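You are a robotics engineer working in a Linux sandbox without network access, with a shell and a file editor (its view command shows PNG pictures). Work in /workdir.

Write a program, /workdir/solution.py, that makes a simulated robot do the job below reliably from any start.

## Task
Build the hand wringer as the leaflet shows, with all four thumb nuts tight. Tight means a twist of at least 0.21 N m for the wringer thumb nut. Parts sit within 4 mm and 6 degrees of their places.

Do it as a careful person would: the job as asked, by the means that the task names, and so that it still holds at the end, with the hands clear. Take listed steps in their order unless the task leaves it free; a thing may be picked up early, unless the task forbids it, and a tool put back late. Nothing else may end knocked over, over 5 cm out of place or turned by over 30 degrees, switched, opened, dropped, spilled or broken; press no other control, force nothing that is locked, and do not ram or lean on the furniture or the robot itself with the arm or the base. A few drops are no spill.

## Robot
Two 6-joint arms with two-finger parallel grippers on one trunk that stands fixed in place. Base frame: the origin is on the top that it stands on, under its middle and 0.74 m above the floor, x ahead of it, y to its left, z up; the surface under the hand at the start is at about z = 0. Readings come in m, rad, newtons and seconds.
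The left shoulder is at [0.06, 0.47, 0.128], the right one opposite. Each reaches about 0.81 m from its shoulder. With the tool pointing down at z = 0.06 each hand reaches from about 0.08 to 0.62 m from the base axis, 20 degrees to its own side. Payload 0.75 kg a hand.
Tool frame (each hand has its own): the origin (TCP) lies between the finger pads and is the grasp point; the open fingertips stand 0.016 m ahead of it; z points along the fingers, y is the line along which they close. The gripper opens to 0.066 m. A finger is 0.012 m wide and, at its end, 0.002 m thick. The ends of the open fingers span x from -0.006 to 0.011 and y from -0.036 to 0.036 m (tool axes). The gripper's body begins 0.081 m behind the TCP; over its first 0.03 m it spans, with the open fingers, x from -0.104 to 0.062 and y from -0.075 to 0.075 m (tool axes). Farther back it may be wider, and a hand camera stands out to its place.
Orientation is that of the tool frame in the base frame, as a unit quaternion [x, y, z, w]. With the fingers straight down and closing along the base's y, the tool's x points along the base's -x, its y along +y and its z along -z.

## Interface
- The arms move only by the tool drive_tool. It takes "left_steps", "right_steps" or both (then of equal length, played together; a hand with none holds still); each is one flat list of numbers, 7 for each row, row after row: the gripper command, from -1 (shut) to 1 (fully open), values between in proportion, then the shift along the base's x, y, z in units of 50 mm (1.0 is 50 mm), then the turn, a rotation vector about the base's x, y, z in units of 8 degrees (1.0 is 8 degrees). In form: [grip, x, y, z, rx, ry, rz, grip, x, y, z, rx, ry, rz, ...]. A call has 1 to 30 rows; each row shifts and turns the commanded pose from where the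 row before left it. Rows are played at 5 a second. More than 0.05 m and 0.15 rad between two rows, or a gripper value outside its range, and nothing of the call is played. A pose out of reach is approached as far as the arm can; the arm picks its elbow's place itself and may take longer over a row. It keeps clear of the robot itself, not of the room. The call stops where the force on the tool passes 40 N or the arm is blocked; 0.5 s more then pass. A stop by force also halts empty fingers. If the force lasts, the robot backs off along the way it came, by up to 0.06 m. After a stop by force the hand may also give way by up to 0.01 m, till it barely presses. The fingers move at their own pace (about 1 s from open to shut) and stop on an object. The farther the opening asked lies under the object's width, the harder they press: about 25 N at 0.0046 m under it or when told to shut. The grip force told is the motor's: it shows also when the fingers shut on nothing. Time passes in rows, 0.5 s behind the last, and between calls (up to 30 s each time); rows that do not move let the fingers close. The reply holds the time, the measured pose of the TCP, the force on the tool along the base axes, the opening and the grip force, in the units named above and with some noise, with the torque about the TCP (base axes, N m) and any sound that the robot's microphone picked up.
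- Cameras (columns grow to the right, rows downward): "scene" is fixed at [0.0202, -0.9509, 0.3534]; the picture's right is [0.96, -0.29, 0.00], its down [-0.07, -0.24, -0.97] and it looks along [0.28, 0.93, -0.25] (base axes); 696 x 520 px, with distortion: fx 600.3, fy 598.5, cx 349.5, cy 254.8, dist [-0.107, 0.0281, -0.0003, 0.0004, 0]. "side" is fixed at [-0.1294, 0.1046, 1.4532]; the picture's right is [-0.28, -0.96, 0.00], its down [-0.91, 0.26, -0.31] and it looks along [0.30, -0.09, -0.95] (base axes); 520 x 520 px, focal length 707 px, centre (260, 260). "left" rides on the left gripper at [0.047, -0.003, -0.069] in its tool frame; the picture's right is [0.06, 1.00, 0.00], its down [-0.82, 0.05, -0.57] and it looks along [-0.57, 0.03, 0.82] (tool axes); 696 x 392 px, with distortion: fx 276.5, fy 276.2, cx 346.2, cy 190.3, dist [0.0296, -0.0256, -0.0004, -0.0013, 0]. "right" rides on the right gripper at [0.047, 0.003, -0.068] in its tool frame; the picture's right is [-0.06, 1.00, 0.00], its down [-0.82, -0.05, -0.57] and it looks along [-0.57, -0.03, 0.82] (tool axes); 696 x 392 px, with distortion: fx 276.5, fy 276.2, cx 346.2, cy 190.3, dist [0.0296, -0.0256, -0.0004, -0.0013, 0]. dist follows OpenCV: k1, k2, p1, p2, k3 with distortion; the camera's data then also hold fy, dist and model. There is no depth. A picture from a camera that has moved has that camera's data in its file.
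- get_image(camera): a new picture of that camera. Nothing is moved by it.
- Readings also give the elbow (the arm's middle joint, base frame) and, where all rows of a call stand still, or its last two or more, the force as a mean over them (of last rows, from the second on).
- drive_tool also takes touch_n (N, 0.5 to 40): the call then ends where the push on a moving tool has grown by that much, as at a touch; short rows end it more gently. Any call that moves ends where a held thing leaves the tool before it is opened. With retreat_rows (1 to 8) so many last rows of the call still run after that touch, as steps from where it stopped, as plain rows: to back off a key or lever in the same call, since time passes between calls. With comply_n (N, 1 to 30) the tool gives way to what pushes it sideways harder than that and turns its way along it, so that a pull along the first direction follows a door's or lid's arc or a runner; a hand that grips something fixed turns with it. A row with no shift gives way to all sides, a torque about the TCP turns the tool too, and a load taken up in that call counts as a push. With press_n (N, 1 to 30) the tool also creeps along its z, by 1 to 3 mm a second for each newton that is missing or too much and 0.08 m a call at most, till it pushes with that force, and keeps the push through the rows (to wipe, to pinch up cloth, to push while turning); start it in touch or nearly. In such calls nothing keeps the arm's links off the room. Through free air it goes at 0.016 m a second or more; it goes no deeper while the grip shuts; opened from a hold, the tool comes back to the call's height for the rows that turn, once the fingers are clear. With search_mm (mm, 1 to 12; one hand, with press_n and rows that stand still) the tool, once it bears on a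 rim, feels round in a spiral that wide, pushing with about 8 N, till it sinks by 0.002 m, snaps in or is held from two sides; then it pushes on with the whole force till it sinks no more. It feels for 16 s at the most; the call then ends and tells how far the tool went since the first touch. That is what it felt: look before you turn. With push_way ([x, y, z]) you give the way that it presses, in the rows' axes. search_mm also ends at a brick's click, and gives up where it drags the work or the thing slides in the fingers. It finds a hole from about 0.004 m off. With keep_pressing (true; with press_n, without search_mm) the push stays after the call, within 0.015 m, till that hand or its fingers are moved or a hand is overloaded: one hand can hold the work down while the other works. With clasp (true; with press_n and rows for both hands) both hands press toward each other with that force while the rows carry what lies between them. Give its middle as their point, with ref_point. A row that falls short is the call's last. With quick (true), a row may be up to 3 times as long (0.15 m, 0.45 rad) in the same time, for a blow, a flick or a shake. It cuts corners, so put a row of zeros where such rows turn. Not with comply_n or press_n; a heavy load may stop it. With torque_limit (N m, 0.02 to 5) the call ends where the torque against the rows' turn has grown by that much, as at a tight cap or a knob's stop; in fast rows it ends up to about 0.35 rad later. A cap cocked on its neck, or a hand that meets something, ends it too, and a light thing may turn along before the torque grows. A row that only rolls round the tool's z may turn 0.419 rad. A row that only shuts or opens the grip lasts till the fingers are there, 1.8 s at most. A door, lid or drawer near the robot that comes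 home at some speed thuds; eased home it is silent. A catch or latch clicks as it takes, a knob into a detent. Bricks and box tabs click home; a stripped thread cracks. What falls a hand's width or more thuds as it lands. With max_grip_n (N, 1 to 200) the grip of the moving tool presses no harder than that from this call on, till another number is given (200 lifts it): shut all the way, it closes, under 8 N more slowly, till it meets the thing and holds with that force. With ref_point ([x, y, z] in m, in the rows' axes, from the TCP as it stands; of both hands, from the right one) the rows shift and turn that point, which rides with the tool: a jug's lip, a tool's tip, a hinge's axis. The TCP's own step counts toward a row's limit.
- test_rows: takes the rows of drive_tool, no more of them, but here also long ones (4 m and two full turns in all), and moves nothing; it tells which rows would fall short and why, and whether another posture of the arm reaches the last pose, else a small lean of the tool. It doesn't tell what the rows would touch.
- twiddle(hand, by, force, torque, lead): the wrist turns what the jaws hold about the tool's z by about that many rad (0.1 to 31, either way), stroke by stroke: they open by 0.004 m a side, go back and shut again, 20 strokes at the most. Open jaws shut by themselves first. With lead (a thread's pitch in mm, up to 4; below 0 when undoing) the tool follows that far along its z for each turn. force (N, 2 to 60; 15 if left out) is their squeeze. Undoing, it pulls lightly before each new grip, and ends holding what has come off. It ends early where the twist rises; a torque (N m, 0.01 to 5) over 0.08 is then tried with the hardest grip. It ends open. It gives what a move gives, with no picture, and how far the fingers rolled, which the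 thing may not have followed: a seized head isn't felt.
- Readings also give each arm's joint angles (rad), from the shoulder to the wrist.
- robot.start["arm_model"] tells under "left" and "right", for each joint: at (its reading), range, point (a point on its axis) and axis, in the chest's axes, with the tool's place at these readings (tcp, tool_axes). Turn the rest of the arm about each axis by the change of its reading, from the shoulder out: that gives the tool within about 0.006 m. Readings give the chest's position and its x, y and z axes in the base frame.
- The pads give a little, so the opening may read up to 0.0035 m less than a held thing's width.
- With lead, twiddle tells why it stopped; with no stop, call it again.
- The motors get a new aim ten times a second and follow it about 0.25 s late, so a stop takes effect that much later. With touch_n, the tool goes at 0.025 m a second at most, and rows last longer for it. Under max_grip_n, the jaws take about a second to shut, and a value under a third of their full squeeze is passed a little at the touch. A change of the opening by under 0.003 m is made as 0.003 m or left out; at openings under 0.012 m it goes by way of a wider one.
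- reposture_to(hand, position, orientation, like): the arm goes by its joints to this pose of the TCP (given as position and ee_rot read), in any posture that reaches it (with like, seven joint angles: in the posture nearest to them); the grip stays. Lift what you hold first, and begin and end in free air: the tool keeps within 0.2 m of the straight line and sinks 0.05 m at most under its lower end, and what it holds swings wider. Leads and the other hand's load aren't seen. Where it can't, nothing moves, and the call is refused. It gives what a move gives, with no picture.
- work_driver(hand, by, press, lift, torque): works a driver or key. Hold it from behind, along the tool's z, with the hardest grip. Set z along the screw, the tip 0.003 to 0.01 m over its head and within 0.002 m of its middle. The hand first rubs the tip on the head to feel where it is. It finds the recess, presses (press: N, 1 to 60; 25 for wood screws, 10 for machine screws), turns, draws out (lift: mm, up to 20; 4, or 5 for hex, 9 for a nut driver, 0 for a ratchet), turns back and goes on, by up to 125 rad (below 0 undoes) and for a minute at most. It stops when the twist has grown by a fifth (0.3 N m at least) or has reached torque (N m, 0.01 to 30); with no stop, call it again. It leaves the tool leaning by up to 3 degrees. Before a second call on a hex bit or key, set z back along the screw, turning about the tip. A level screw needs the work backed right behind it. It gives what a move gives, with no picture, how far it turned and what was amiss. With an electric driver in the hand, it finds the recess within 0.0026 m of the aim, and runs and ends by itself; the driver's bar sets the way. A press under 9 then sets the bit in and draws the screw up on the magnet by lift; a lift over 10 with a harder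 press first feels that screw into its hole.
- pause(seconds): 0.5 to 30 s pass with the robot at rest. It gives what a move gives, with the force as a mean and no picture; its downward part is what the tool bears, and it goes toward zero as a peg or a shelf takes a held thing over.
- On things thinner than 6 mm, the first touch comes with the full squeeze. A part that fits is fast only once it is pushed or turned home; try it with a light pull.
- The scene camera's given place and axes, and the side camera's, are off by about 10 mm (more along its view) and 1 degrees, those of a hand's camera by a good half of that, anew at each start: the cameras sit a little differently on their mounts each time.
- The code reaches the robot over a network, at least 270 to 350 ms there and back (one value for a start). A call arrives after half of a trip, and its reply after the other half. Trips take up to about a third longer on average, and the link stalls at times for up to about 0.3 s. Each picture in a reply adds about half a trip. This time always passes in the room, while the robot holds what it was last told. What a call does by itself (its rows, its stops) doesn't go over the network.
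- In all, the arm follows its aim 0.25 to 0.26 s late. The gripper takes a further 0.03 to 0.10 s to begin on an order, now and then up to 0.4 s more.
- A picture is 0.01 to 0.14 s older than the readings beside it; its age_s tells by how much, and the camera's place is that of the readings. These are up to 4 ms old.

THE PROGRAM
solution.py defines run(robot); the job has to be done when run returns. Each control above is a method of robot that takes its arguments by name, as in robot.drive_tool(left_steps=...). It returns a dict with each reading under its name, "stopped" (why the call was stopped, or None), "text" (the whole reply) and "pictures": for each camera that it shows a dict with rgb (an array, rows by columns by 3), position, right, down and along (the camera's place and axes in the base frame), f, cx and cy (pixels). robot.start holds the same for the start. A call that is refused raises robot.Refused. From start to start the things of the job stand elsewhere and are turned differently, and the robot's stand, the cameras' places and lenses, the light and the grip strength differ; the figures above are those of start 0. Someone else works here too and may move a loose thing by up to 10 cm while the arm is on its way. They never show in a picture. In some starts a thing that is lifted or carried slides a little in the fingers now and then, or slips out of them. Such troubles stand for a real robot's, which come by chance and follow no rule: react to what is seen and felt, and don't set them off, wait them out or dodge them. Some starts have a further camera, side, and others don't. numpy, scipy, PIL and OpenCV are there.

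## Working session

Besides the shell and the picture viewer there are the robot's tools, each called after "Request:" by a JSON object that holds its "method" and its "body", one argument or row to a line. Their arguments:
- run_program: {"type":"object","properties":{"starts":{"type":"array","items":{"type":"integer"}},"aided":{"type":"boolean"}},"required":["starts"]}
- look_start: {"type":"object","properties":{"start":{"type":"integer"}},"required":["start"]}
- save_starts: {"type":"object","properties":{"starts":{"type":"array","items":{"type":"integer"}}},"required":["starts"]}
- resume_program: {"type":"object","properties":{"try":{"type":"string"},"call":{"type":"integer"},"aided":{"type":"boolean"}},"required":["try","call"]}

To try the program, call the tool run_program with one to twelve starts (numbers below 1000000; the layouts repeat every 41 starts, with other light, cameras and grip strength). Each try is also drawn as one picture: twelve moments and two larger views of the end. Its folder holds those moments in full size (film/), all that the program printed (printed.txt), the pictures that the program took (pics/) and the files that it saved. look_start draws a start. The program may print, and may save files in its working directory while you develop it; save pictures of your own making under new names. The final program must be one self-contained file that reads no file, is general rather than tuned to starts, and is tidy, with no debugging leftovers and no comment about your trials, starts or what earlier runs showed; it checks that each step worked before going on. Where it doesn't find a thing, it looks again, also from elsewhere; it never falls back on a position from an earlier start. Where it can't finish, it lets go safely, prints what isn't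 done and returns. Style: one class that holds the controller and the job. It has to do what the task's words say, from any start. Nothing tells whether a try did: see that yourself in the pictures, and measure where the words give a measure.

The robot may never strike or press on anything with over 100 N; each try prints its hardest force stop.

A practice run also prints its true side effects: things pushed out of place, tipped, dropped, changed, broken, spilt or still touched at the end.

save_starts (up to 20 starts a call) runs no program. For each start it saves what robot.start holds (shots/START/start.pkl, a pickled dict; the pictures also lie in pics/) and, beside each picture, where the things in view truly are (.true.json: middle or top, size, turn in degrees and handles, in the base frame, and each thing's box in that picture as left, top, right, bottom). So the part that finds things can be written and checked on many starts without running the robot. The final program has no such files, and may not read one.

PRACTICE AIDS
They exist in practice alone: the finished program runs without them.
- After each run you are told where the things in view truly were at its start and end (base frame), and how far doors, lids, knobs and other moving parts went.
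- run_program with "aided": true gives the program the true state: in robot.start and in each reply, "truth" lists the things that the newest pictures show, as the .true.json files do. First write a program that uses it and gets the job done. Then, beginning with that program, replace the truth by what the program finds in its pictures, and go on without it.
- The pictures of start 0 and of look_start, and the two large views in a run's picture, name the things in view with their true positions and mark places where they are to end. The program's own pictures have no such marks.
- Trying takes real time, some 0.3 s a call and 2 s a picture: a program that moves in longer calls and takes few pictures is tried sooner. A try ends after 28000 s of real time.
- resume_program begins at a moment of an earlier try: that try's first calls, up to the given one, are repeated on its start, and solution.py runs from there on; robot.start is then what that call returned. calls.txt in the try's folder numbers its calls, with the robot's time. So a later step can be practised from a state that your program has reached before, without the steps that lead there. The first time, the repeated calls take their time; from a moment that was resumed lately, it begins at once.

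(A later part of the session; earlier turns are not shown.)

```bash
cd /workdir; ls; wc -l src/*; grep -h EXP runs/022_start*/log.txt | head -150
```

```text
__pycache__
b1.py
b2.py
bench.pkl
bench.py
build.sh
cache
crop.py
dev.py
ed.py
kin.py
lg.py
lt.py
lx.py
mkbench.py
models.py
nutx.py
old
p1.py
pics
runs
sheet.py
shots
show.sh
solution.py
src
src_015
src_017
src_018
src_020
st1.py
start0
t10.py
t11.py
t12.py
t13.py
t14.py
t20.py
t21.py
t22.py
t9.py
tile.py
tmp_a.py
tr.py
truth.py
u1.py
u10.py
u11.py
u12.py
u13.py
u2.py
u3.py
u4.py
u5.py
u6.py
u7.py
u8.py
u9.py
v
v1.py
v2.py
vis.py
w1.py
w10.py
w2.py
w3.py
w4.py
w5.py
w6.py
w7.py
w8.py
w9.py
zoom.py
    91 src/a_geom.py
   147 src/b_shape.py
   167 src/c_pic.py
    70 src/d_arm.py
    42 src/e_fingers.py
    69 src/f_calib.py
    62 src/g_search.py
   150 src/h_parts.py
   102 src/i_room.py
   199 src/j_plan.py
   226 src/k_find.py
   811 src/y_job.py
  2136 total
EXP f5.0 r0 w16.3 ff4.4 off 0 0 e0 [-0.4 -0.1 -0.2] | hand 0.7 all 2.2 true 1.5 t0 | hand -2.3 all -3.3 true -4.5 t1 | slid [ 0.7  0.  -1.2] [-0.3 -0.2 -0.1]
EXP f5.0 r0 w16.3 ff4.3 off 0 0 e0 [ 0.1 -1.3 -0.4] | hand 0.2 all -0.0 true -1.5 t1 | hand -1.7 all -2.3 true -3.5 t0 | slid [0.  0.  0.1] [-0.3  0.5 -0.1]
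EXP f5.0 r0 w16.3 ff4.6 off 1 0 e0 [ 0.  -1.3 -1.2] | hand 0.3 all 0.0 true -1.5 t2 | hand -0.2 all -0.8 true -1.5 t1 | slid [ 0.3 -0.   0.1] [-0.1  0.8 -0. ]
EXP f5.0 r0 w16.3 ff4.6 off 0 1 e0 [-1.  -0.3 -0.9] | hand 1.8 all 1.4 true 0.5 t1 | hand -0.3 all -0.6 true -1.5 t0 | slid [0. 0. 0.] [-0.9  0.2 -0.2]
EXP f5.0 r0 w16.3 ff4.8 off -1 0 e0 [-0.9  0.1  0.9] | hand 2.1 all 1.8 true 0.5 t1 | hand 1.9 all 1.9 true 1.5 t1 | slid [-0.4 -0.  -0.5] [-0.2 -0.7 -0.1]
EXP f5.0 r0 w16.7 ff4.4 off 0 -1 e0 [1.4 0.3 1.6] | hand 9.5 all 9.0 true 8.5 t0 | slid [-0.   0.  -0.2] [ 0.4 -1.3  0.1]
EXP f1.0 r1 w16.7 ff2.4 off 0 0 e0 [-0.1  0.1 -1. ] | hand 1.7 all 1.7 true 2.9 t1 | hand 1.8 all 3.7 true 3.9 t1 | slid [ 0.4 -0.  -2.7] [-0.2  1.7 -0. ]
EXP f1.0 r1 w16.7 ff2.5 off 0 0 e0 [-1.  -0.2  0.8] | hand 4.9 all 4.9 true 5.9 t1 | hand -2.2 all -5.0 true -0.1 t2 | slid [-2.7 -0.2  2.2] [-0.2  9.3 -0. ]
EXP f2.0 r0 w16.7 ff2.7 off 0 0 e0 [ 1.  -1.4 -3.9] | hand 2.0 all 3.8 true 4.0 t8 | hand 5.7 all 5.6 true 6.0 t1 | slid [ 0.3 -0.  -3.2] [ 0.2 -8.4  0.2]
EXP f2.0 r0 w16.7 ff3.1 off 0 0 e0 [-1.  -0.2  0.1] | hand 7.6 all 7.7 true 7.0 t7 | slid [ 0.7 -0.  -1.1] [ 0.2 -6.   0.2]
EXP f2.0 r0 w16.7 ff1.4 off 0 0 e0 [-0.2 -0.1 -0.5] | hand 0.5 all 0.5 true 0.6 t1 | hand 0.2 all 0.0 true 0.6 t1 | slid [ 0.2 -0.  -0.4] [ 0.1 -0.5  0. ]
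EXP f2.0 r0 w16.6 ff1.3 off 0 0 e0 [-0.5  0.7 -0.9] | hand 4.0 all 4.3 true 4.6 t4 | hand -1.8 all -4.0 true -1.4 t1 | slid [0.2 0.  1.9] [-0.1 10.  -0.1]
EXP f2.0 r0 w16.6 ff2.1 off 1 0 e0 [ 0.4 -0.8 -0.5] | hand 0.2 all 0.1 true -0.4 t0 | hand 1.2 all 1.3 true 0.6 t1 | slid [ 0.1  0.1 -0. ] [ 0.5 -0.2  0.1]
EXP f1.2 r0 w16.5 ff2.3 off 0 0 e0 [-0.3 -0.2  0.4] | hand 1.4 all 1.5 true 2.3 t1 | hand -3.4 all -4.3 true -3.7 t0 | slid [ 0.2  0.1 -0.1] [0.4 0.3 0. ]
EXP f1.2 r0 w16.5 ff2.8 off 0 0 e0 [0.2 0.5 0.2] | hand -0.5 all -0.8 true -0.7 t0 | hand -2.3 all -2.3 true -2.7 t0 | slid [ 0.1  0.1 -0. ] [ 0.3 -0.4  0. ]
EXP f1.2 r0 w16.5 ff2.8 off 1 0 e0 [-0.3 -1.2 -0. ] | hand 1.1 all 1.0 true 1.3 t0 | hand -0.2 all -0.3 true 0.3 t1 | slid [ 0.   0.1 -0. ] [-0.1 -0.  -0. ]
EXP f3.0 r0 w17.4 ff4.4 off 0 0 e0 [ 0.   0.2 -0.4] | hand -2.1 all -2.3 true -2.4 t0 | hand -3.5 all -2.3 true -3.4 t0 | slid [ 0.9  0.1 -1.5] [-0.3 -0.5 -0.3]
EXP f3.0 r0 w16.6 ff2.2 off 0 0 e0 [ 0.5 -0.1  0.5] | hand 2.7 all 1.2 true -0.4 t0 | hand -1.2 all -1.7 true -3.4 t2 | slid [ 1.4  0.1 -0.3] [-0.2  1.9 -0.2]
EXP f3.0 r0 w16.5 ff1.8 off 1 0 e0 [0.6 0.1 2.2] | hand 2.0 all 1.6 true -0.4 t0 | hand -2.7 all -2.9 true -5.4 t1 | slid [0.  0.  0.3] [-0.4 -0.2 -0.3]
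EXP f3.0 r0 w16.6 ff2.2 off 0 1 e0 [-1.4  0.2  0.4] | hand 7.9 all 10.2 true 9.6 t0 | slid [ 1.5 -0.1 -2.1] [ 0.2 -0.4  0.2]
EXP f3.0 r0 w16.6 ff1.2 off -1 0 e0 [-0.4  0.   0.3] | hand 0.4 all 0.4 true -0.4 t0 | hand 5.2 all 6.6 true 6.6 t0 | slid [ 0.6  0.  -1.8] [-0.8 -1.  -0.6]
EXP f3.0 r0 w16.5 ff2.3 off 0 -1 e0 [ 1.9  0.7 -2.3] | hand 4.6 all 4.7 true 4.6 t1 | hand 0.4 all 0.3 true 0.6 t0 | slid [ 0.   0.2 -0.2] [-0.1 -1.1 -0.1]
EXP f3.0 r0 w17.0 ff3.2 off 0 0 e0 [-0.1  0.1  0.3] | hand 0.3 all 0.7 true 1.9 t1 | hand -1.1 all 0.6 true -0.1 t1 | slid [ 1.1  0.3 -1.7] [ 0.5 -0.5  0.1]
EXP f3.0 r0 w16.7 ff1.7 off 0 0 e0 [0.4 0.1 1.2] | hand 0.2 all 0.2 true -0.1 t0 | hand 1.2 all 1.4 true 0.9 t0 | slid [-0.  0.  0.] [-0.2 -0.9 -0.1]
EXP f3.0 r0 w16.7 ff1.3 off 1 0 e0 [ 0.4 -1.1  0.5] | hand -0.0 all -0.0 true -1.1 t1 | hand -1.9 all -1.9 true -3.1 t1 | slid [-0.   0.   0.1] [0.  0.4 0. ]
EXP f3.0 r0 w16.7 ff1.7 off 0 1 e0 [-0.8  0.3  0.3] | hand 2.4 all 2.3 true 0.9 t3 | hand -0.4 all -0.7 true -2.1 t2 | slid [ 0.3 -0.1  0.4] [-0.6  1.9 -0.2]
EXP f3.0 r0 w16.7 ff1.8 off -1 0 e0 [-0.3  1.  -0.6] | hand -0.4 all -0.5 true -2.1 t2 | hand -1.1 all -1.4 true -2.1 t1 | slid [ 0.1 -0.   0.2] [-0.5  0.7 -0.1]
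EXP f3.0 r0 w16.7 ff2.0 off 0 -1 e0 [ 0.9 -0.4 -0.2] | hand 2.7 all 2.3 true 0.9 t4 | hand 0.2 all 0.5 true -0.1 t1 | slid [-0.7  0.1  0.2] [-0.7 -5.5 -0.3]
EXP f2.0 r1 w16.7 ff2.2 off 0 0 e0 [ 0.2 -0.1 -1.6] | hand 1.4 all 1.6 true 2.8 t1 | hand -0.0 all -1.8 true 1.8 t1 | slid [-1.3  0.   1.5] [-0.3  6.1 -0. ]
EXP f2.0 r1 w16.7 ff2.7 off 0 0 e0 [-0.2  0.2 -0.1] | hand 0.6 all 0.8 true 1.8 t1 | hand 5.8 all 6.1 true 6.8 t2 | slid [-0.2  0.2 -0.3] [0.6 0.4 0.1]
EXP f2.0 r1 w16.7 ff3.4 off 1 0 e0 [-0.2 -1.1  1.3] | hand 0.2 all 0.0 true 0.8 t1 | hand 3.3 all 3.5 true 4.8 t1 | slid [-0.1  0.1 -0.2] [0.3 0.1 0. ]
EXP f2.0 r1 w16.7 ff3.7 off 0 1 e0 [-0.6  1.1 -0.5] | hand 7.3 all 7.8 true 8.8 t2 | slid [-0.2  0.2 -0.3] [ 0.3  1.9 -0. ]
EXP f2.0 r1 w16.7 ff3.4 off -1 0 e0 [ 0.8  0.9 -0.1] | hand 5.4 all 5.5 true 6.8 t1 | hand -0.4 all -2.2 true 0.8 t1 | slid [-1.2 -0.   1.6] [ 0.3  6.3 -0. ]
EXP f2.0 r1 w16.7 ff3.2 off 0 -1 e0 [ 1.  -0.5 -0. ] | hand 6.8 all 10.2 true 10.8 t15 | slid [ 2.3 -0.  -3.5] [ -0.5 -14.5  -0.1]
EXP f5.0 r0 w16.3 ff4.6 off 0 0 e0 [ 0.4 -0.1  0.4] | hand 0.6 all 0.5 true -1.9 t1 | hand -1.1 all -1.2 true -3.9 t1 | slid [-0.   0.1 -0.1] [-0.5  0.2 -0.2]
EXP f5.0 r0 w16.7 ff4.4 off 0 0 e0 [ 0.1 -0.4  0.5] | hand 4.4 all 4.2 true 2.1 t1 | hand -0.5 all -0.7 true -2.9 t1 | slid [-0.1  0.  -0.1] [-0.2  0.4 -0.1]
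EXP f5.0 r0 w16.7 ff4.3 off 1 0 e0 [-1.2  0.6  0.4] | hand -0.0 all 0.2 true -2.9 t1 | hand 2.4 all 2.1 true -0.9 t1 | slid [ 0.1  0.  -0.2] [-0.2 -0.1 -0.1]
EXP f5.0 r0 w16.3 ff5.1 off 0 1 e0 [ 1.   0.9 -0.3] | hand 4.1 all 4.2 true 1.1 t1 | hand 0.0 all 0.1 true -3.9 t1 | slid [ 0.   0.1 -0.2] [-0.6 -0.1 -0.3]
EXP f5.0 r0 w16.3 ff4.9 off -1 0 e0 [ 0.9 -0.8  0.1] | hand 1.6 all 1.5 true -0.9 t1 | hand 0.2 all -0.1 true -1.9 t1 | slid [-0.5 -0.1 -0.4] [-0.3  1.1 -0.1]
EXP f5.0 r0 w16.3 ff5.3 off 0 -1 e0 [-1.9 -0.5 -0.7] | hand -0.7 all -0.8 true -2.9 t1 | hand -0.9 all -0.5 true -1.9 t1 | slid [-0.1  0.1 -0.4] [-0.1  1.6 -0. ]
EXP f1.2 r0 w17.6 ff3.0 off 0 0 e0 [0.2 0.4 0.3] | hand 3.4 all 11.0 true 5.8 t8 | slid [ 3.7  0.2 -7. ] [ 0.1 15.5 -0. ]
EXP f3.0 r0 w16.6 ff5.3 off 0 0 e0 [ 0.4  0.4 -0.4] | hand 0.9 all 1.0 true 1.5 t1 | hand -0.7 all 1.2 true -0.5 t1 | slid [ 1.2 -0.3 -2.2] [ 0.2 -1.2  0. ]
EXP f3.0 r0 w16.6 ff5.2 off 0 0 e0 [-0.  -0.2  0. ] | hand 0.8 all 0.7 true -0.5 t0 | hand 2.6 all 2.8 true 1.5 t0 | slid [0.1 0.1 0.2] [ 0.2 -0.1  0. ]
EXP f3.0 r0 w16.6 ff4.7 off 1 0 e0 [-1.3  0.6 -0. ] | hand 3.0 all 2.9 true 1.5 t0 | hand 2.5 all 2.1 true 1.5 t0 | slid [-0.  -0.1  0.1] [-0.9 -0.2 -0.1]
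EXP f3.0 r0 w16.6 ff4.7 off 0 1 e0 [0.9 1.4 0.5] | hand 10.9 all 10.7 true 9.5 t1 | slid [-0.  -0.1 -0.1] [ 0.1 -0.3  0. ]
EXP f3.0 r0 w16.6 ff4.5 off -1 0 e0 [ 0.8 -0.4  1.3] | hand 1.5 all 1.3 true 0.6 t0 | hand 0.9 all 3.3 true 2.6 t1 | slid [ 0.2  0.1 -3. ] [0.1 0.6 0. ]
EXP f2.0 r0 w17.8 ff1.8 off 0 0 e0 [ 0.3  0.2 -0.5] | hand 1.8 all 1.7 true 0.6 t0 | hand -1.6 all 1.7 true 0.6 t1 | slid [ 0.8  0.  -3. ] [-0.3  1.  -0.1]
EXP f2.0 r0 w17.8 ff1.8 off 0 0 e0 [-0.2  0.3  0. ] | hand 0.8 all 1.2 true -0.4 t0 | hand 1.2 all 1.3 true 0.6 t1 | slid [ 0.1 -0.  -0. ] [-0.2 -0.  -0. ]
EXP f2.0 r0 w17.8 ff1.3 off 1 0 e0 [-0.  -1.7  0.4] | hand 2.5 all 2.7 true 1.6 t0 | hand -3.2 all -2.3 true -3.4 t1 | slid [ 0.5  0.3 -0.8] [0.5 0.  0.1]
EXP f2.0 r0 w17.2 ff1.7 off 0 1 e0 [-1.  -0.3 -1.7] | hand 2.3 all 1.9 true 1.6 t8 | hand -1.5 all -5.9 true 0.6 t0 | slid [-2.8 -0.4  5. ] [-0.3 23.   0. ]
EXP f1.2 r0 w16.8 ff1.5 off 0 0 e0 [0.2 0.2 0.8] | hand -0.6 all 0.7 true -0.9 t0 | hand -3.2 all -3.2 true -3.9 t1 | slid [ 1.2  0.1 -0.7] [0.4 0.4 0.1]
EXP f1.2 r0 w16.5 ff0.9 off 0 0 e0 [ 0.  -0.3 -0.2] | hand 0.9 all 1.5 true 0.1 t2 | hand 1.3 all 1.5 true 0.1 t1 | slid [ 0.2  0.  -0. ] [-0.1  1.5  0. ]
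EXP f1.2 r0 w16.5 ff1.7 off 1 0 e0 [-0.9 -0.9  1.1] | hand 2.3 all 2.8 true 2.1 t1 | hand -0.2 all -0.1 true -0.9 t1 | slid [-0.1 -0.  -0.1] [0.  0.2 0. ]
EXP f1.2 r0 w16.5 ff1.0 off 0 1 e0 [-0.4  0.6 -0.6] | hand 0.7 all 1.2 true 0.1 t4 | hand 1.1 all 1.0 true 0.1 t1 | slid [ 0.5 -0.1 -0.1] [-0.1  1.4  0. ]
EXP f3.0 r0 w16.5 ff3.1 off 0 0 e0 [-0.1  0.7  0. ] | hand 1.8 all 1.4 true 1.2 t0 | hand -0.6 all -0.4 true -0.8 t0 | slid [ 0.1 -0.3 -0.1] [-0.6  0.1 -0.1]
EXP f3.0 r0 w16.5 ff2.8 off 0 0 e0 [ 0.2 -0.4 -0.5] | hand 2.0 all 2.1 true 1.2 t0 | hand 0.1 all 0.1 true -0.8 t0 | slid [ 0.1  0.  -0.1] [ 0.7 -0.2  0.1]
EXP f3.0 r0 w16.5 ff3.1 off 1 0 e0 [ 0.6 -1.  -0.3] | hand 9.6 all 9.7 true 9.2 t0 | slid [-0.   0.1 -0.2] [0.5 0.  0.1]
EXP f3.0 r0 w16.5 ff2.5 off 0 1 e0 [ 0.  -0.7  0.4] | hand -0.8 all -0.6 true -1.8 t0 | hand 4.8 all 4.7 true 3.2 t1 | slid [ 0.  -0.1 -0. ] [-0.1 -0.5 -0. ]
EXP f3.0 r0 w16.2 ff1.7 off -1 0 e0 [ 0.7  0.5 -0.5] | hand 6.5 all 9.5 true 9.2 t1 | slid [ 0.2  0.  -3.4] [-0.2 -0.2 -0. ]
EXP f3.0 r0 w16.5 ff3.6 off 0 -1 e0 [0.7 0.5 0. ] | hand 4.3 all 4.2 true 3.2 t0 | hand 5.7 all 5.7 true 5.2 t1 | slid [-0. -0. -0.] [0.4 0.2 0.1]
EXP f5.0 r0 w17.4 ff7.6 off 0 0 e0 [-0.1  0.3  0.8] | hand -0.3 all 1.4 true 1.0 t1 | hand -0.7 all -0.6 true -1.0 t0 | slid [ 0.8 -0.1 -1.2] [-0.5  0.4 -0.1]
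EXP f5.0 r0 w17.4 ff7.1 off 0 0 e0 [ 0.2 -0.1  0.6] | hand 0.2 all 0.3 true 0.0 t1 | hand 7.4 all 7.3 true 7.0 t1 | slid [ 0.  -0.1  0. ] [-0.6  0.2 -0.2]
EXP f5.0 r0 w17.4 ff6.9 off 1 0 e0 [-0.1 -0.7 -0.5] | hand 1.4 all 1.8 true 1.0 t1 | hand -0.5 all -0.3 true -1.0 t1 | slid [ 0.1  0.1 -0.1] [0.2 0.4 0. ]
EXP f5.0 r0 w17.4 ff6.8 off 0 1 e0 [-0.5  0.1  0.7] | hand 1.2 all 1.2 true 1.0 t1 | hand -0.2 all 0.1 true -1.0 t1 | slid [0.1 0.  0. ] [-0.3  0.2 -0.1]
EXP f5.0 r0 w17.4 ff7.1 off -1 0 e0 [-0.3  1.5  0.6] | hand 11.2 all 11.1 true 10.0 t2 | slid [ 0.1  0.1 -0.1] [ 0.4 -0.1  0.1]
EXP f5.0 r0 w17.4 ff7.1 off 0 -1 e0 [1.3 0.2 0.6] | hand 10.5 all 10.6 true 10.0 t1 | slid [ 0.  -0.  -0.1] [ 0.  -0.2 -0. ]
EXP f1.0 r1 w16.6 ff3.6 off 0 0 e0 [ 0.2 -0.2  0.5] | hand -0.4 all -0.3 true -1.0 t1 | hand -1.3 all -1.5 true -2.0 t0 | slid [ 0.1  0.  -0. ] [0.6 0.5 0.1]
EXP f1.0 r1 w16.6 ff2.9 off 0 0 e0 [-0.4  1.1  1.4] | hand 0.5 all 0.4 true -1.0 t1 | hand -1.3 all -1.5 true -3.0 t1 | slid [0.3 0.2 0.4] [ 0.1 -0.6  0. ]
EXP f1.0 r1 w16.6 ff2.9 off 1 0 e0 [ 0.9  0.4 -0.4] | hand 8.2 all 7.4 true 7.0 t1 | slid [-0.3 -0.  -0.3] [0.4 0.6 0.1]
EXP f1.0 r1 w16.6 ff2.7 off 0 1 e0 [ 1.  -1.5  0.5] | hand 0.6 all 0.7 true 0.0 t0 | hand -0.6 all -0.6 true -1.0 t0 | slid [0.1 0.  0. ] [ 0.4 -0.9  0. ]
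EXP f1.0 r1 w16.6 ff3.2 off -1 0 e0 [-0.8 -0.6 -0.8] | hand -0.2 all -0.4 true -0.9 t1 | hand -0.2 all -0.1 true -0.9 t0 | slid [ 0.1  0.1 -0. ] [-0.6  0.  -0.1]
EXP f1.0 r1 w16.6 ff3.1 off 0 -1 e0 [-0.2  0.9  0.4] | hand 3.8 all 3.6 true 3.0 t0 | hand 1.6 all 1.7 true 1.0 t1 | slid [-0.   0.   0.1] [ 0.4 -0.9  0.1]
EXP f2.0 r0 w16.6 ff3.3 off 0 0 e0 [ 0.3 -0.4  1.2] | hand 1.1 all 1.2 true 1.5 t0 | hand -2.8 all -0.9 true -2.5 t2 | slid [ 1.  -0.2 -2.1] [-0.3 -1.9 -0. ]
EXP f2.0 r0 w16.6 ff2.9 off 0 0 e0 [-0.2 -0.3  1.1] | hand 0.2 all -0.1 true -1.5 t1 | hand 7.9 all 6.7 true 5.5 t1 | slid [-0.2  0.1  0.2] [ 0.5 -0.9  0.1]
EXP f2.0 r0 w16.6 ff3.2 off 1 0 e0 [ 0.8 -0.8  0.4] | hand 0.8 all 0.6 true -0.4 t1 | hand -1.5 all -1.4 true -2.4 t1 | slid [-0.2 -0.  -0.3] [-0.2 -0.8 -0. ]
EXP f2.0 r0 w16.6 ff4.0 off 0 1 e0 [-0.8 -0.  -0.1] | hand 0.5 all 0.4 true -0.5 t1 | hand 0.3 all -0.2 true -1.5 t0 | slid [ 0.  -0.1  0.1] [-0.6  0.1 -0.1]
EXP f2.0 r0 w16.6 ff4.2 off -1 0 e0 [-0.3  1.  -0.6] | hand 11.3 all 11.0 true 9.5 t1 | slid [-0.1  0.1  0. ] [ 0.5 -0.3  0.1]
EXP f2.0 r0 w16.6 ff2.5 off 0 -1 e0 [ 1.   0.3 -0. ] | hand 7.1 all 6.8 true 5.5 t1 | slid [-0.   0.   0.1] [ 0.6 -1.   0.1]
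EXP f3.0 r0 w16.6 ff3.9 off 0 0 e0 [0.3 0.2 1.6] | hand 0.9 all 1.2 true 1.6 t0 | hand -1.0 all -0.3 true -1.4 t0 | slid [ 1.1  0.1 -1.4] [0.3 0.8 0.1]
EXP f3.0 r0 w16.6 ff4.0 off 0 0 e0 [-0.1 -0.1 -0.6] | hand 1.2 all 1.0 true -0.4 t0 | hand 7.8 all 8.1 true 6.6 t0 | slid [ 0.1 -0.  -0. ] [-0.3  0.  -0.1]
EXP f3.0 r0 w16.6 ff4.1 off 1 0 e0 [-0.6  0.1 -1.8] | hand 3.0 all 3.1 true 1.6 t1 | hand 3.1 all 7.6 true 6.6 t0 | slid [ 1.3 -0.  -4. ] [0.2 0.2 0. ]
EXP f2.0 r1 w17.3 ff3.4 off 0 0 e0 [-0.4 -0.2 -1.3] | hand -0.8 all -0.5 true 0.1 t1 | hand -0.2 all 1.7 true 1.1 t0 | slid [ 0.8  0.1 -2. ] [0.8 0.3 0.1]
EXP f2.0 r1 w16.9 ff1.6 off 0 0 e0 [ 0.  -0.1  0.6] | hand 1.5 all 1.4 true 0.1 t0 | hand -0.5 all -5.4 true -0.9 t1 | slid [-3.6 -0.   4.6] [ 0.2 15.1 -0. ]
EXP f2.0 r1 w16.6 ff2.9 off 1 0 e0 [-0.   0.5  0.6] | hand 8.5 all 8.7 true 9.1 t2 | slid [-0.1 -0.  -0.1] [-0.1  0.7 -0. ]
EXP f2.0 r1 w16.6 ff3.0 off 0 1 e0 [-1.3  1.1  0.6] | hand 8.1 all 10.2 true 11.1 t8 | slid [-1.3 -0.1 -2. ] [-0.1  9.7  0. ]
EXP f2.0 r1 w16.6 ff2.6 off -1 0 e0 [0.6 0.6 0.3] | hand -0.0 all 0.1 true 0.1 t1 | hand 3.4 all 3.1 true 5.1 t1 | slid [-1.1 -0.1  0.5] [-0.3  6.5  0. ]
EXP f5.0 r0 w17.4 ff6.6 off 0 0 e0 [-0.3  0.1  0.6] | hand 2.7 all 2.9 true 3.8 t0 | hand 5.9 all 7.4 true 6.8 t1 | slid [ 0.9 -0.  -1.6] [ 0.  -1.3  0. ]
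EXP f5.0 r0 w17.4 ff6.5 off 0 0 e0 [ 0.1 -0.   1.1] | hand 0.2 all -0.0 true -0.2 t0 | hand 3.7 all 3.6 true 2.8 t0 | slid [ 0.  -0.1  0. ] [-0.3 -0.5 -0. ]
EXP f5.0 r0 w17.4 ff6.3 off 1 0 e0 [ 0.1 -2.  -0. ] | hand 5.8 all 6.1 true 4.8 t1 | hand -0.5 all -1.2 true -1.2 t0 | slid [ 0.3 -0.1 -0.1] [ 0.1 -0.8  0. ]
EXP f5.0 r0 w17.1 ff4.6 off 0 1 e0 [-0.8  1.3 -1.3] | hand 10.4 all 10.4 true 9.8 t1 | slid [ 0. -0.  0.] [-0.2  0.5 -0. ]
EXP f5.0 r0 w17.1 ff6.1 off -1 0 e0 [0.2 1.6 0.2] | hand 10.3 all 10.4 true 9.8 t1 | slid [-0. -0. -0.] [-0.3  0.1 -0. ]
EXP f5.0 r0 w16.5 ff3.7 off 0 -1 e0 [ 0.2 -2.5 -1. ] | hand 2.9 all 2.6 true 2.8 t1 | hand 0.1 all 1.2 true 0.8 t3 | slid [-0.   0.  -1.3] [ 0.3 -3.7  0.1]
EXP f1.0 r1 w16.5 ff3.1 off 0 0 e0 [ 0.4 -0.3  1.3] | hand -0.5 all -0.4 true -0.3 t1 | hand 6.1 all 6.4 true 6.7 t1 | slid [ 0.1  0.2 -0.2] [0.5 0.8 0.1]
EXP f1.0 r1 w16.5 ff3.3 off 0 0 e0 [-0.2 -0.2 -0.6] | hand 6.7 all 6.9 true 6.7 t0 | slid [ 0.  -0.  -0.2] [-0.   0.9  0. ]
EXP f1.0 r1 w16.5 ff2.8 off 1 0 e0 [ 0.5  1.1 -0.6] | hand 1.8 all 2.0 true 1.7 t1 | hand -2.2 all -2.3 true -2.3 t1 | slid [-0.1  0.1 -0.2] [ 0.3 -0.1  0. ]
EXP f1.0 r1 w16.5 ff3.0 off 0 1 e0 [0.5 0.5 0.6] | hand 4.6 all 4.7 true 4.7 t0 | hand 3.0 all 3.0 true 2.7 t0 | slid [-0.1 -0.2 -0.1] [-0.8  1.1 -0.1]
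EXP f1.0 r1 w16.5 ff3.4 off -1 0 e0 [-1.1 -0.9 -0.3] | hand 2.8 all 2.8 true 2.7 t1 | hand 6.3 all 6.8 true 6.7 t0 | slid [ 0.   0.2 -0.2] [0.6 0.6 0. ]
EXP f1.0 r1 w16.5 ff3.4 off 0 -1 e0 [-0.9 -0.9 -0.7] | hand 7.3 all 9.9 true 9.7 t6 | slid [ 0.9  0.1 -2.6] [-0.  -3.8 -0. ]
EXP f2.0 r0 w16.5 ff2.1 off 0 0 e0 [-0.1 -1.  -0.6] | hand 0.9 all 0.6 true -0.3 t1 | hand -2.6 all -2.8 true -4.3 t0 | slid [ 0.4 -0.   0. ] [-0.  -0.3 -0. ]
EXP f2.0 r0 w16.5 ff2.5 off 0 0 e0 [-0.3  0.4  0.2] | hand 0.8 all 0.5 true 1.7 t7 | hand 1.0 all 0.2 true 2.7 t4 | slid [-0.7  0.  -0.2] [ 0.3 -0.2  0.2]
EXP f2.0 r0 w16.5 ff2.5 off 1 0 e0 [-1.   0.4  0. ] | hand 1.1 all 1.2 true -1.3 t0 | hand 0.8 all 0.9 true -1.3 t1 | slid [ 0.1  0.  -0.1] [-0.1 -0.1 -0.1]
EXP f3.0 r0 w16.5 ff4.1 off 0 0 e0 [-0.1 -0.  -0.6] | hand 2.1 all 2.4 true 2.8 t1 | hand 3.7 all 6.8 true 6.8 t1 | slid [ 0.8 -0.1 -3.5] [-0.1  0.5 -0. ]
EXP f3.0 r0 w16.5 ff3.5 off 0 0 e0 [0.5 0.5 0.2] | hand 0.6 all 0.7 true -0.2 t1 | hand -0.4 all -0.4 true -1.2 t0 | slid [ 0.1  0.2 -0.2] [0.1 0.2 0. ]
EXP f3.0 r0 w16.6 ff4.1 off 1 0 e0 [-0.2 -1.2 -0.6] | hand 5.5 all 5.2 true 4.8 t2 | hand 1.5 all 1.2 true -0.2 t1 | slid [-0.  -0.1 -0. ] [0.5 0.  0.1]
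EXP f2.0 r1 w16.5 ff3.7 off 0 0 e0 [-0.2 -0.1 -0.2] | hand 0.8 all 1.2 true 1.9 t1 | hand 0.1 all -1.3 true 0.9 t1 | slid [-1.1  0.   1.1] [0.1 5.6 0. ]
EXP f2.0 r1 w16.5 ff3.3 off 0 0 e0 [0.1 0.1 0.9] | hand 0.9 all 0.6 true -0.1 t1 | hand 0.9 all 0.7 true -1.1 t1 | slid [-0.  -0.  -0.1] [ 0.2 -0.4  0. ]
EXP f2.0 r1 w16.6 ff2.9 off 1 0 e0 [-0.5 -0.6  0.1] | hand 3.9 all 3.9 true 2.9 t2 | hand 8.1 all 8.2 true 7.9 t0 | slid [-0.3 -0.3 -0.5] [-1.   1.2 -0.1]
EXP f2.0 r1 w16.5 ff2.4 off 0 1 e0 [-1.2  1.2  0.3] | hand 6.7 all 8.0 true 6.9 t6 | slid [ 0.4 -0.2 -1.4] [-0.4  4.2  0. ]
EXP f2.0 r1 w16.5 ff2.0 off -1 0 e0 [ 0.1  0.9 -0.9] | hand 4.2 all 4.4 true 2.9 t2 | hand 4.8 all 4.8 true 3.9 t1 | slid [-0.1 -0.2 -0.1] [-1.  -0.  -0.1]
EXP f2.0 r1 w16.6 ff2.1 off 0 -1 e0 [ 2.3 -1.2  0.8] | hand 7.2 all 11.1 true 10.9 t8 | slid [ 1.1  0.  -3.9] [ 0.1 -7.5 -0. ]
EXP f5.0 r0 w16.2 ff4.1 off 0 0 e0 [-0.7  1.1 -1.4] | hand 8.3 all 8.2 true 8.2 t1 | slid [ 0.1 -0.  -0.1] [ 0.  -0.1  0. ]
EXP f5.0 r0 w16.9 ff6.1 off 0 0 e0 [ 0.3 -0.3  0. ] | hand 4.6 all 4.7 true 5.2 t1 | hand -1.7 all -2.2 true -1.8 t0 | slid [ 0.2  0.3 -0.4] [-0.5  0.2 -0.3]
EXP f5.0 r0 w16.4 ff5.1 off 1 0 e0 [ 1.3 -1.9 -0.5] | hand 5.6 all 5.2 true 4.2 t0 | hand 1.3 all 1.2 true 0.2 t1 | slid [0.  0.4 0.1] [-0.8  0.4 -0.6]
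EXP f5.0 r0 w16.5 ff5.4 off 0 1 e0 [ 0.2 -1.1 -0.6] | hand 1.7 all 1.7 true 0.2 t2 | hand 5.9 all 4.3 true 3.2 t2 | slid [0.1 0.1 0. ] [ 0.1 -0.1  0.1]
EXP f5.0 r0 w16.4 ff5.4 off -1 0 e0 [-0.5  0.6  1. ] | hand 5.0 all 4.8 true 4.2 t1 | hand 5.0 all 6.3 true 5.2 t0 | slid [ 0.  -0.  -1.4] [ 0.2 -1.1  0.2]
EXP f5.0 r0 w16.4 ff5.2 off 0 -1 e0 [0.7 1.  1.5] | hand 0.5 all 0.3 true -0.8 t1 | hand 0.9 all 0.8 true 0.2 t1 | slid [ 0.   0.1 -0.1] [-0.1 -0.1 -0.1]
EXP f3.0 r0 w16.8 ff4.7 off 0 0 e0 [-0.1  0.5 -0.5] | hand 0.6 all 0.7 true 1.1 t1 | hand -1.6 all -1.5 true -0.9 t1 | slid [ 0.  -0.2 -0.1] [-0.7  1.8 -0.2]
EXP f3.0 r0 w16.4 ff3.4 off 0 0 e0 [ 0.2 -0.   1.3] | hand 3.6 all 3.6 true 4.1 t1 | hand -0.9 all -0.7 true -0.9 t1 | slid [ 0.2 -0.  -0.1] [0.  0.5 0. ]
EXP f3.0 r0 w16.4 ff4.1 off 1 0 e0 [ 0.8 -0.2  0.3] | hand 1.3 all 1.2 true 1.1 t1 | hand -2.5 all -2.3 true -1.9 t1 | slid [-0.4 -0.2 -0.1] [-0.9  1.  -0.2]
EXP f3.0 r0 w16.4 ff3.7 off 0 1 e0 [-0.3 -1.  -0.1] | hand 6.4 all 6.5 true 6.1 t1 | hand 0.5 all 0.6 true 1.1 t1 | slid [ 0.2  0.1 -0. ] [0.7 0.8 0.2]
EXP f3.0 r0 w16.4 ff3.5 off -1 0 e0 [-0.6 -0.  -0.8] | hand -0.6 all -0.5 true -1.9 t1 | hand 2.3 all 2.0 true 1.1 t1 | slid [-0.1  0.   0.2] [-0.  0. -0.]
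EXP f3.0 r0 w16.4 ff3.5 off 0 -1 e0 [ 0.2  0.9 -1.4] | hand -0.7 all -0.9 true -1.9 t0 | hand 1.6 all 1.5 true 0.1 t1 | slid [-0.1  0.   0.2] [0.1 0.1 0. ]
EXP f2.0 r1 w17.6 ff3.9 off 0 0 e0 [-0.2  0.2  0.3] | hand 6.6 all 6.9 true 8.2 t2 | slid [ 0.1  0.  -0.2] [-0.4 -0.1 -0. ]
EXP f2.0 r1 w17.6 ff3.7 off 0 0 e0 [-0.  -0.3  1.5] | hand -0.0 all -0.5 true -0.8 t0 | hand 0.1 all 0.0 true -0.8 t0 | slid [ 0.1 -0.1 -0. ] [0.2 0.1 0. ]
EXP f2.0 r1 w17.6 ff3.9 off 1 0 e0 [0.8 0.1 0.5] | hand 8.7 all 8.8 true 8.2 t1 | slid [ 0.1  0.  -0.1] [-0.1 -0.1 -0. ]
EXP f2.0 r1 w17.2 ff3.0 off 0 1 e0 [ 0.1 -1.2  0.1] | hand 1.2 all 1.6 true 0.2 t1 | hand -0.4 all -0.4 true -0.8 t1 | slid [ 0.2 -0.1 -0.2] [-0.5  1.4 -0.1]
EXP f2.0 r1 w16.2 ff2.8 off 0 0 e0 [-0.2 -0.2 -1.1] | hand 8.0 all 8.2 true 8.5 t1 | slid [-0.   0.  -0.1] [ 0.3 -0.3  0.1]
EXP f2.0 r1 w16.8 ff2.9 off 0 0 e0 [ 0.4  0.  -0.3] | hand 2.0 all 2.0 true -0.5 t1 | hand -0.8 all -0.6 true -2.5 t0 | slid [-0.1  0.1  0.1] [0.1 0.4 0. ]
EXP f2.0 r1 w16.5 ff2.0 off 1 0 e0 [ 1.1 -0.2  1.4] | hand 5.6 all 5.6 true 3.5 t1 | hand -0.8 all -0.7 true -2.5 t1 | slid [-0.4  0.  -0.3] [-0.3 -1.  -0.1]
EXP f2.0 r1 w16.5 ff1.5 off 0 1 e0 [-0.2 -0.9  1.1] | hand 1.0 all 0.8 true -1.5 t0 | hand -0.5 all -0.6 true -2.5 t0 | slid [ 0.  -0.   0.1] [-0.1  0.  -0. ]
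EXP f2.0 r1 w16.5 ff1.9 off -1 0 e0 [-2.3  0.1 -0.1] | hand 3.3 all -0.8 true 2.5 t8 | hand -0.3 all 5.4 true 3.5 t4 | slid [-2.   0.  -2.9] [ 0.1 -5.7  0. ]
EXP f5.0 r0 w15.8 ff2.7 off 0 0 e0 [-0.1  0.1 -1. ] | hand 9.0 all 8.7 true 9.4 t2 | slid [0. 0. 0.] [ 0.4 -1.   0.1]
EXP f5.0 r0 w16.5 ff4.7 off 0 0 e0 [-0.  -0.4 -0.2] | hand 1.5 all 1.7 true 0.4 t0 | hand 2.9 all 2.7 true 1.4 t1 | slid [ 0.   0.1 -0.1] [-0.3  0.1 -0.1]
EXP f5.0 r0 w16.5 ff4.1 off 1 0 e0 [0.2 0.4 0.3] | hand 2.9 all 3.1 true 1.4 t0 | hand 8.4 all 8.1 true 6.4 t0 | slid [-0.1  0.1  0. ] [ 0.4 -0.2  0.1]
EXP f5.0 r0 w16.5 ff4.7 off 0 1 e0 [ 0.8 -1.1 -0.4] | hand 4.4 all 4.5 true 3.4 t0 | hand -0.5 all -0.8 true -2.6 t0 | slid [-0.  -0.  -0.1] [-0.6  0.4 -0.1]
EXP f5.0 r0 w16.5 ff4.6 off -1 0 e0 [-0.5 -0.7  0.4] | hand 0.9 all 1.0 true -0.6 t0 | hand 0.7 all 0.5 true -1.6 t0 | slid [ 0.   0.1 -0.1] [-0.2 -0.3 -0. ]
EXP f5.0 r0 w16.5 ff4.6 off 0 -1 e0 [-0.7  0.8 -0.2] | hand 11.0 all 11.0 true 9.4 t1 | slid [-0.   0.  -0.1] [ 0.1 -1.   0. ]
EXP f1.0 r1 w16.5 ff2.0 off 0 0 e0 [ 0.1  0.2 -0.9] | hand 1.0 all 2.7 true 1.4 t0 | hand -0.3 all -0.4 true -1.6 t1 | slid [ 0.8  0.1 -1.5] [-0.5 -0.3 -0.5]
EXP f1.0 r1 w16.5 ff2.6 off 0 0 e0 [-0.2  0.4 -0.4] | hand 0.9 all 0.9 true -0.6 t2 | hand 0.2 all 0.1 true -0.6 t1 | slid [-0.7  0.2 -0.4] [-0.1 -0.8 -0.1]
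EXP f1.0 r1 w16.5 ff2.6 off 1 0 e0 [-0.1 -0.2  2.7] | hand -1.0 all -0.7 true -1.6 t0 | hand 1.2 all 1.2 true 0.4 t0 | slid [-0.3  0.1 -0.3] [-0.1  0.6 -0.1]
EXP f1.0 r1 w16.5 ff1.9 off 0 1 e0 [-0.4 -0.9 -0.2] | hand 0.8 all 0.7 true -0.6 t0 | hand 2.0 all 1.8 true 0.4 t0 | slid [-0.   0.1 -0.1] [-0.3  0.4 -0.3]
EXP f1.0 r1 w16.5 ff2.1 off -1 0 e0 [-1.1 -0.2  0.7] | hand 3.9 all 4.1 true 3.4 t3 | hand 9.2 all 9.3 true 8.4 t0 | slid [ 0.1 -0.2 -0.5] [ 0.  -2.9  0. ]
EXP f1.0 r1 w16.5 ff2.1 off 0 -1 e0 [0.9 0.7 1. ] | hand 0.4 all 0.8 true -0.6 t2 | hand -1.8 all 1.0 true -1.6 t0 | slid [ 1.6  0.2 -2.8] [-0.3 -0.  -0.4]
EXP f5.0 r0 w16.3 ff5.7 off 0 0 e0 [0.2 0.2 0.2] | hand 3.1 all 3.3 true 4.4 t0 | hand -0.7 all -3.7 true 0.4 t1 | slid [-1.6 -0.1  2.2] [0.1 5.8 0. ]
EXP f5.0 r0 w16.3 ff5.8 off 0 0 e0 [-0.2  0.2 -0.4] | hand 7.1 all 7.2 true 7.4 t2 | slid [ 0.  -0.1 -0.1] [-0.   0.5 -0. ]
EXP f5.0 r0 w16.3 ff5.6 off 1 0 e0 [ 1.3 -0.4 -0. ] | hand 9.3 all 9.5 true 9.4 t1 | slid [-0.  -0.1 -0.1] [-0.2  0.1 -0. ]
EXP f5.0 r0 w16.3 ff6.0 off 0 1 e0 [-0.5 -0.6 -0.2] | hand 2.5 all 2.8 true 2.4 t1 | hand 4.5 all 4.6 true 4.4 t1 | slid [0.  0.2 0.1] [ 1.1 -0.2  0.3]
EXP f5.0 r0 w16.6 ff6.3 off -1 0 e0 [-1.4  0.1 -0.4] | hand 9.6 all 9.8 true 9.4 t2 | slid [ 0.  -0.  -0.2] [-0.3 -0.5 -0.1]
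EXP f5.0 r0 w16.3 ff5.6 off 0 -1 e0 [ 0.3  0.7 -0.1] | hand 1.3 all 1.5 true 0.4 t0 | hand 7.8 all 8.3 true 6.4 t1 | slid [ 0.1 -0.  -0.2] [ 0.2 -0.   0.1]
EXP f1.0 r1 w16.6 ff2.0 off 0 0 e0 [ 0.1  0.6 -0. ] | hand 2.2 all 4.4 true 3.5 t7 | hand -0.0 all 0.2 true -1.5 t1 | slid [ 1.2  0.1 -1.9] [ 0.6 -5.5  0.1]
```

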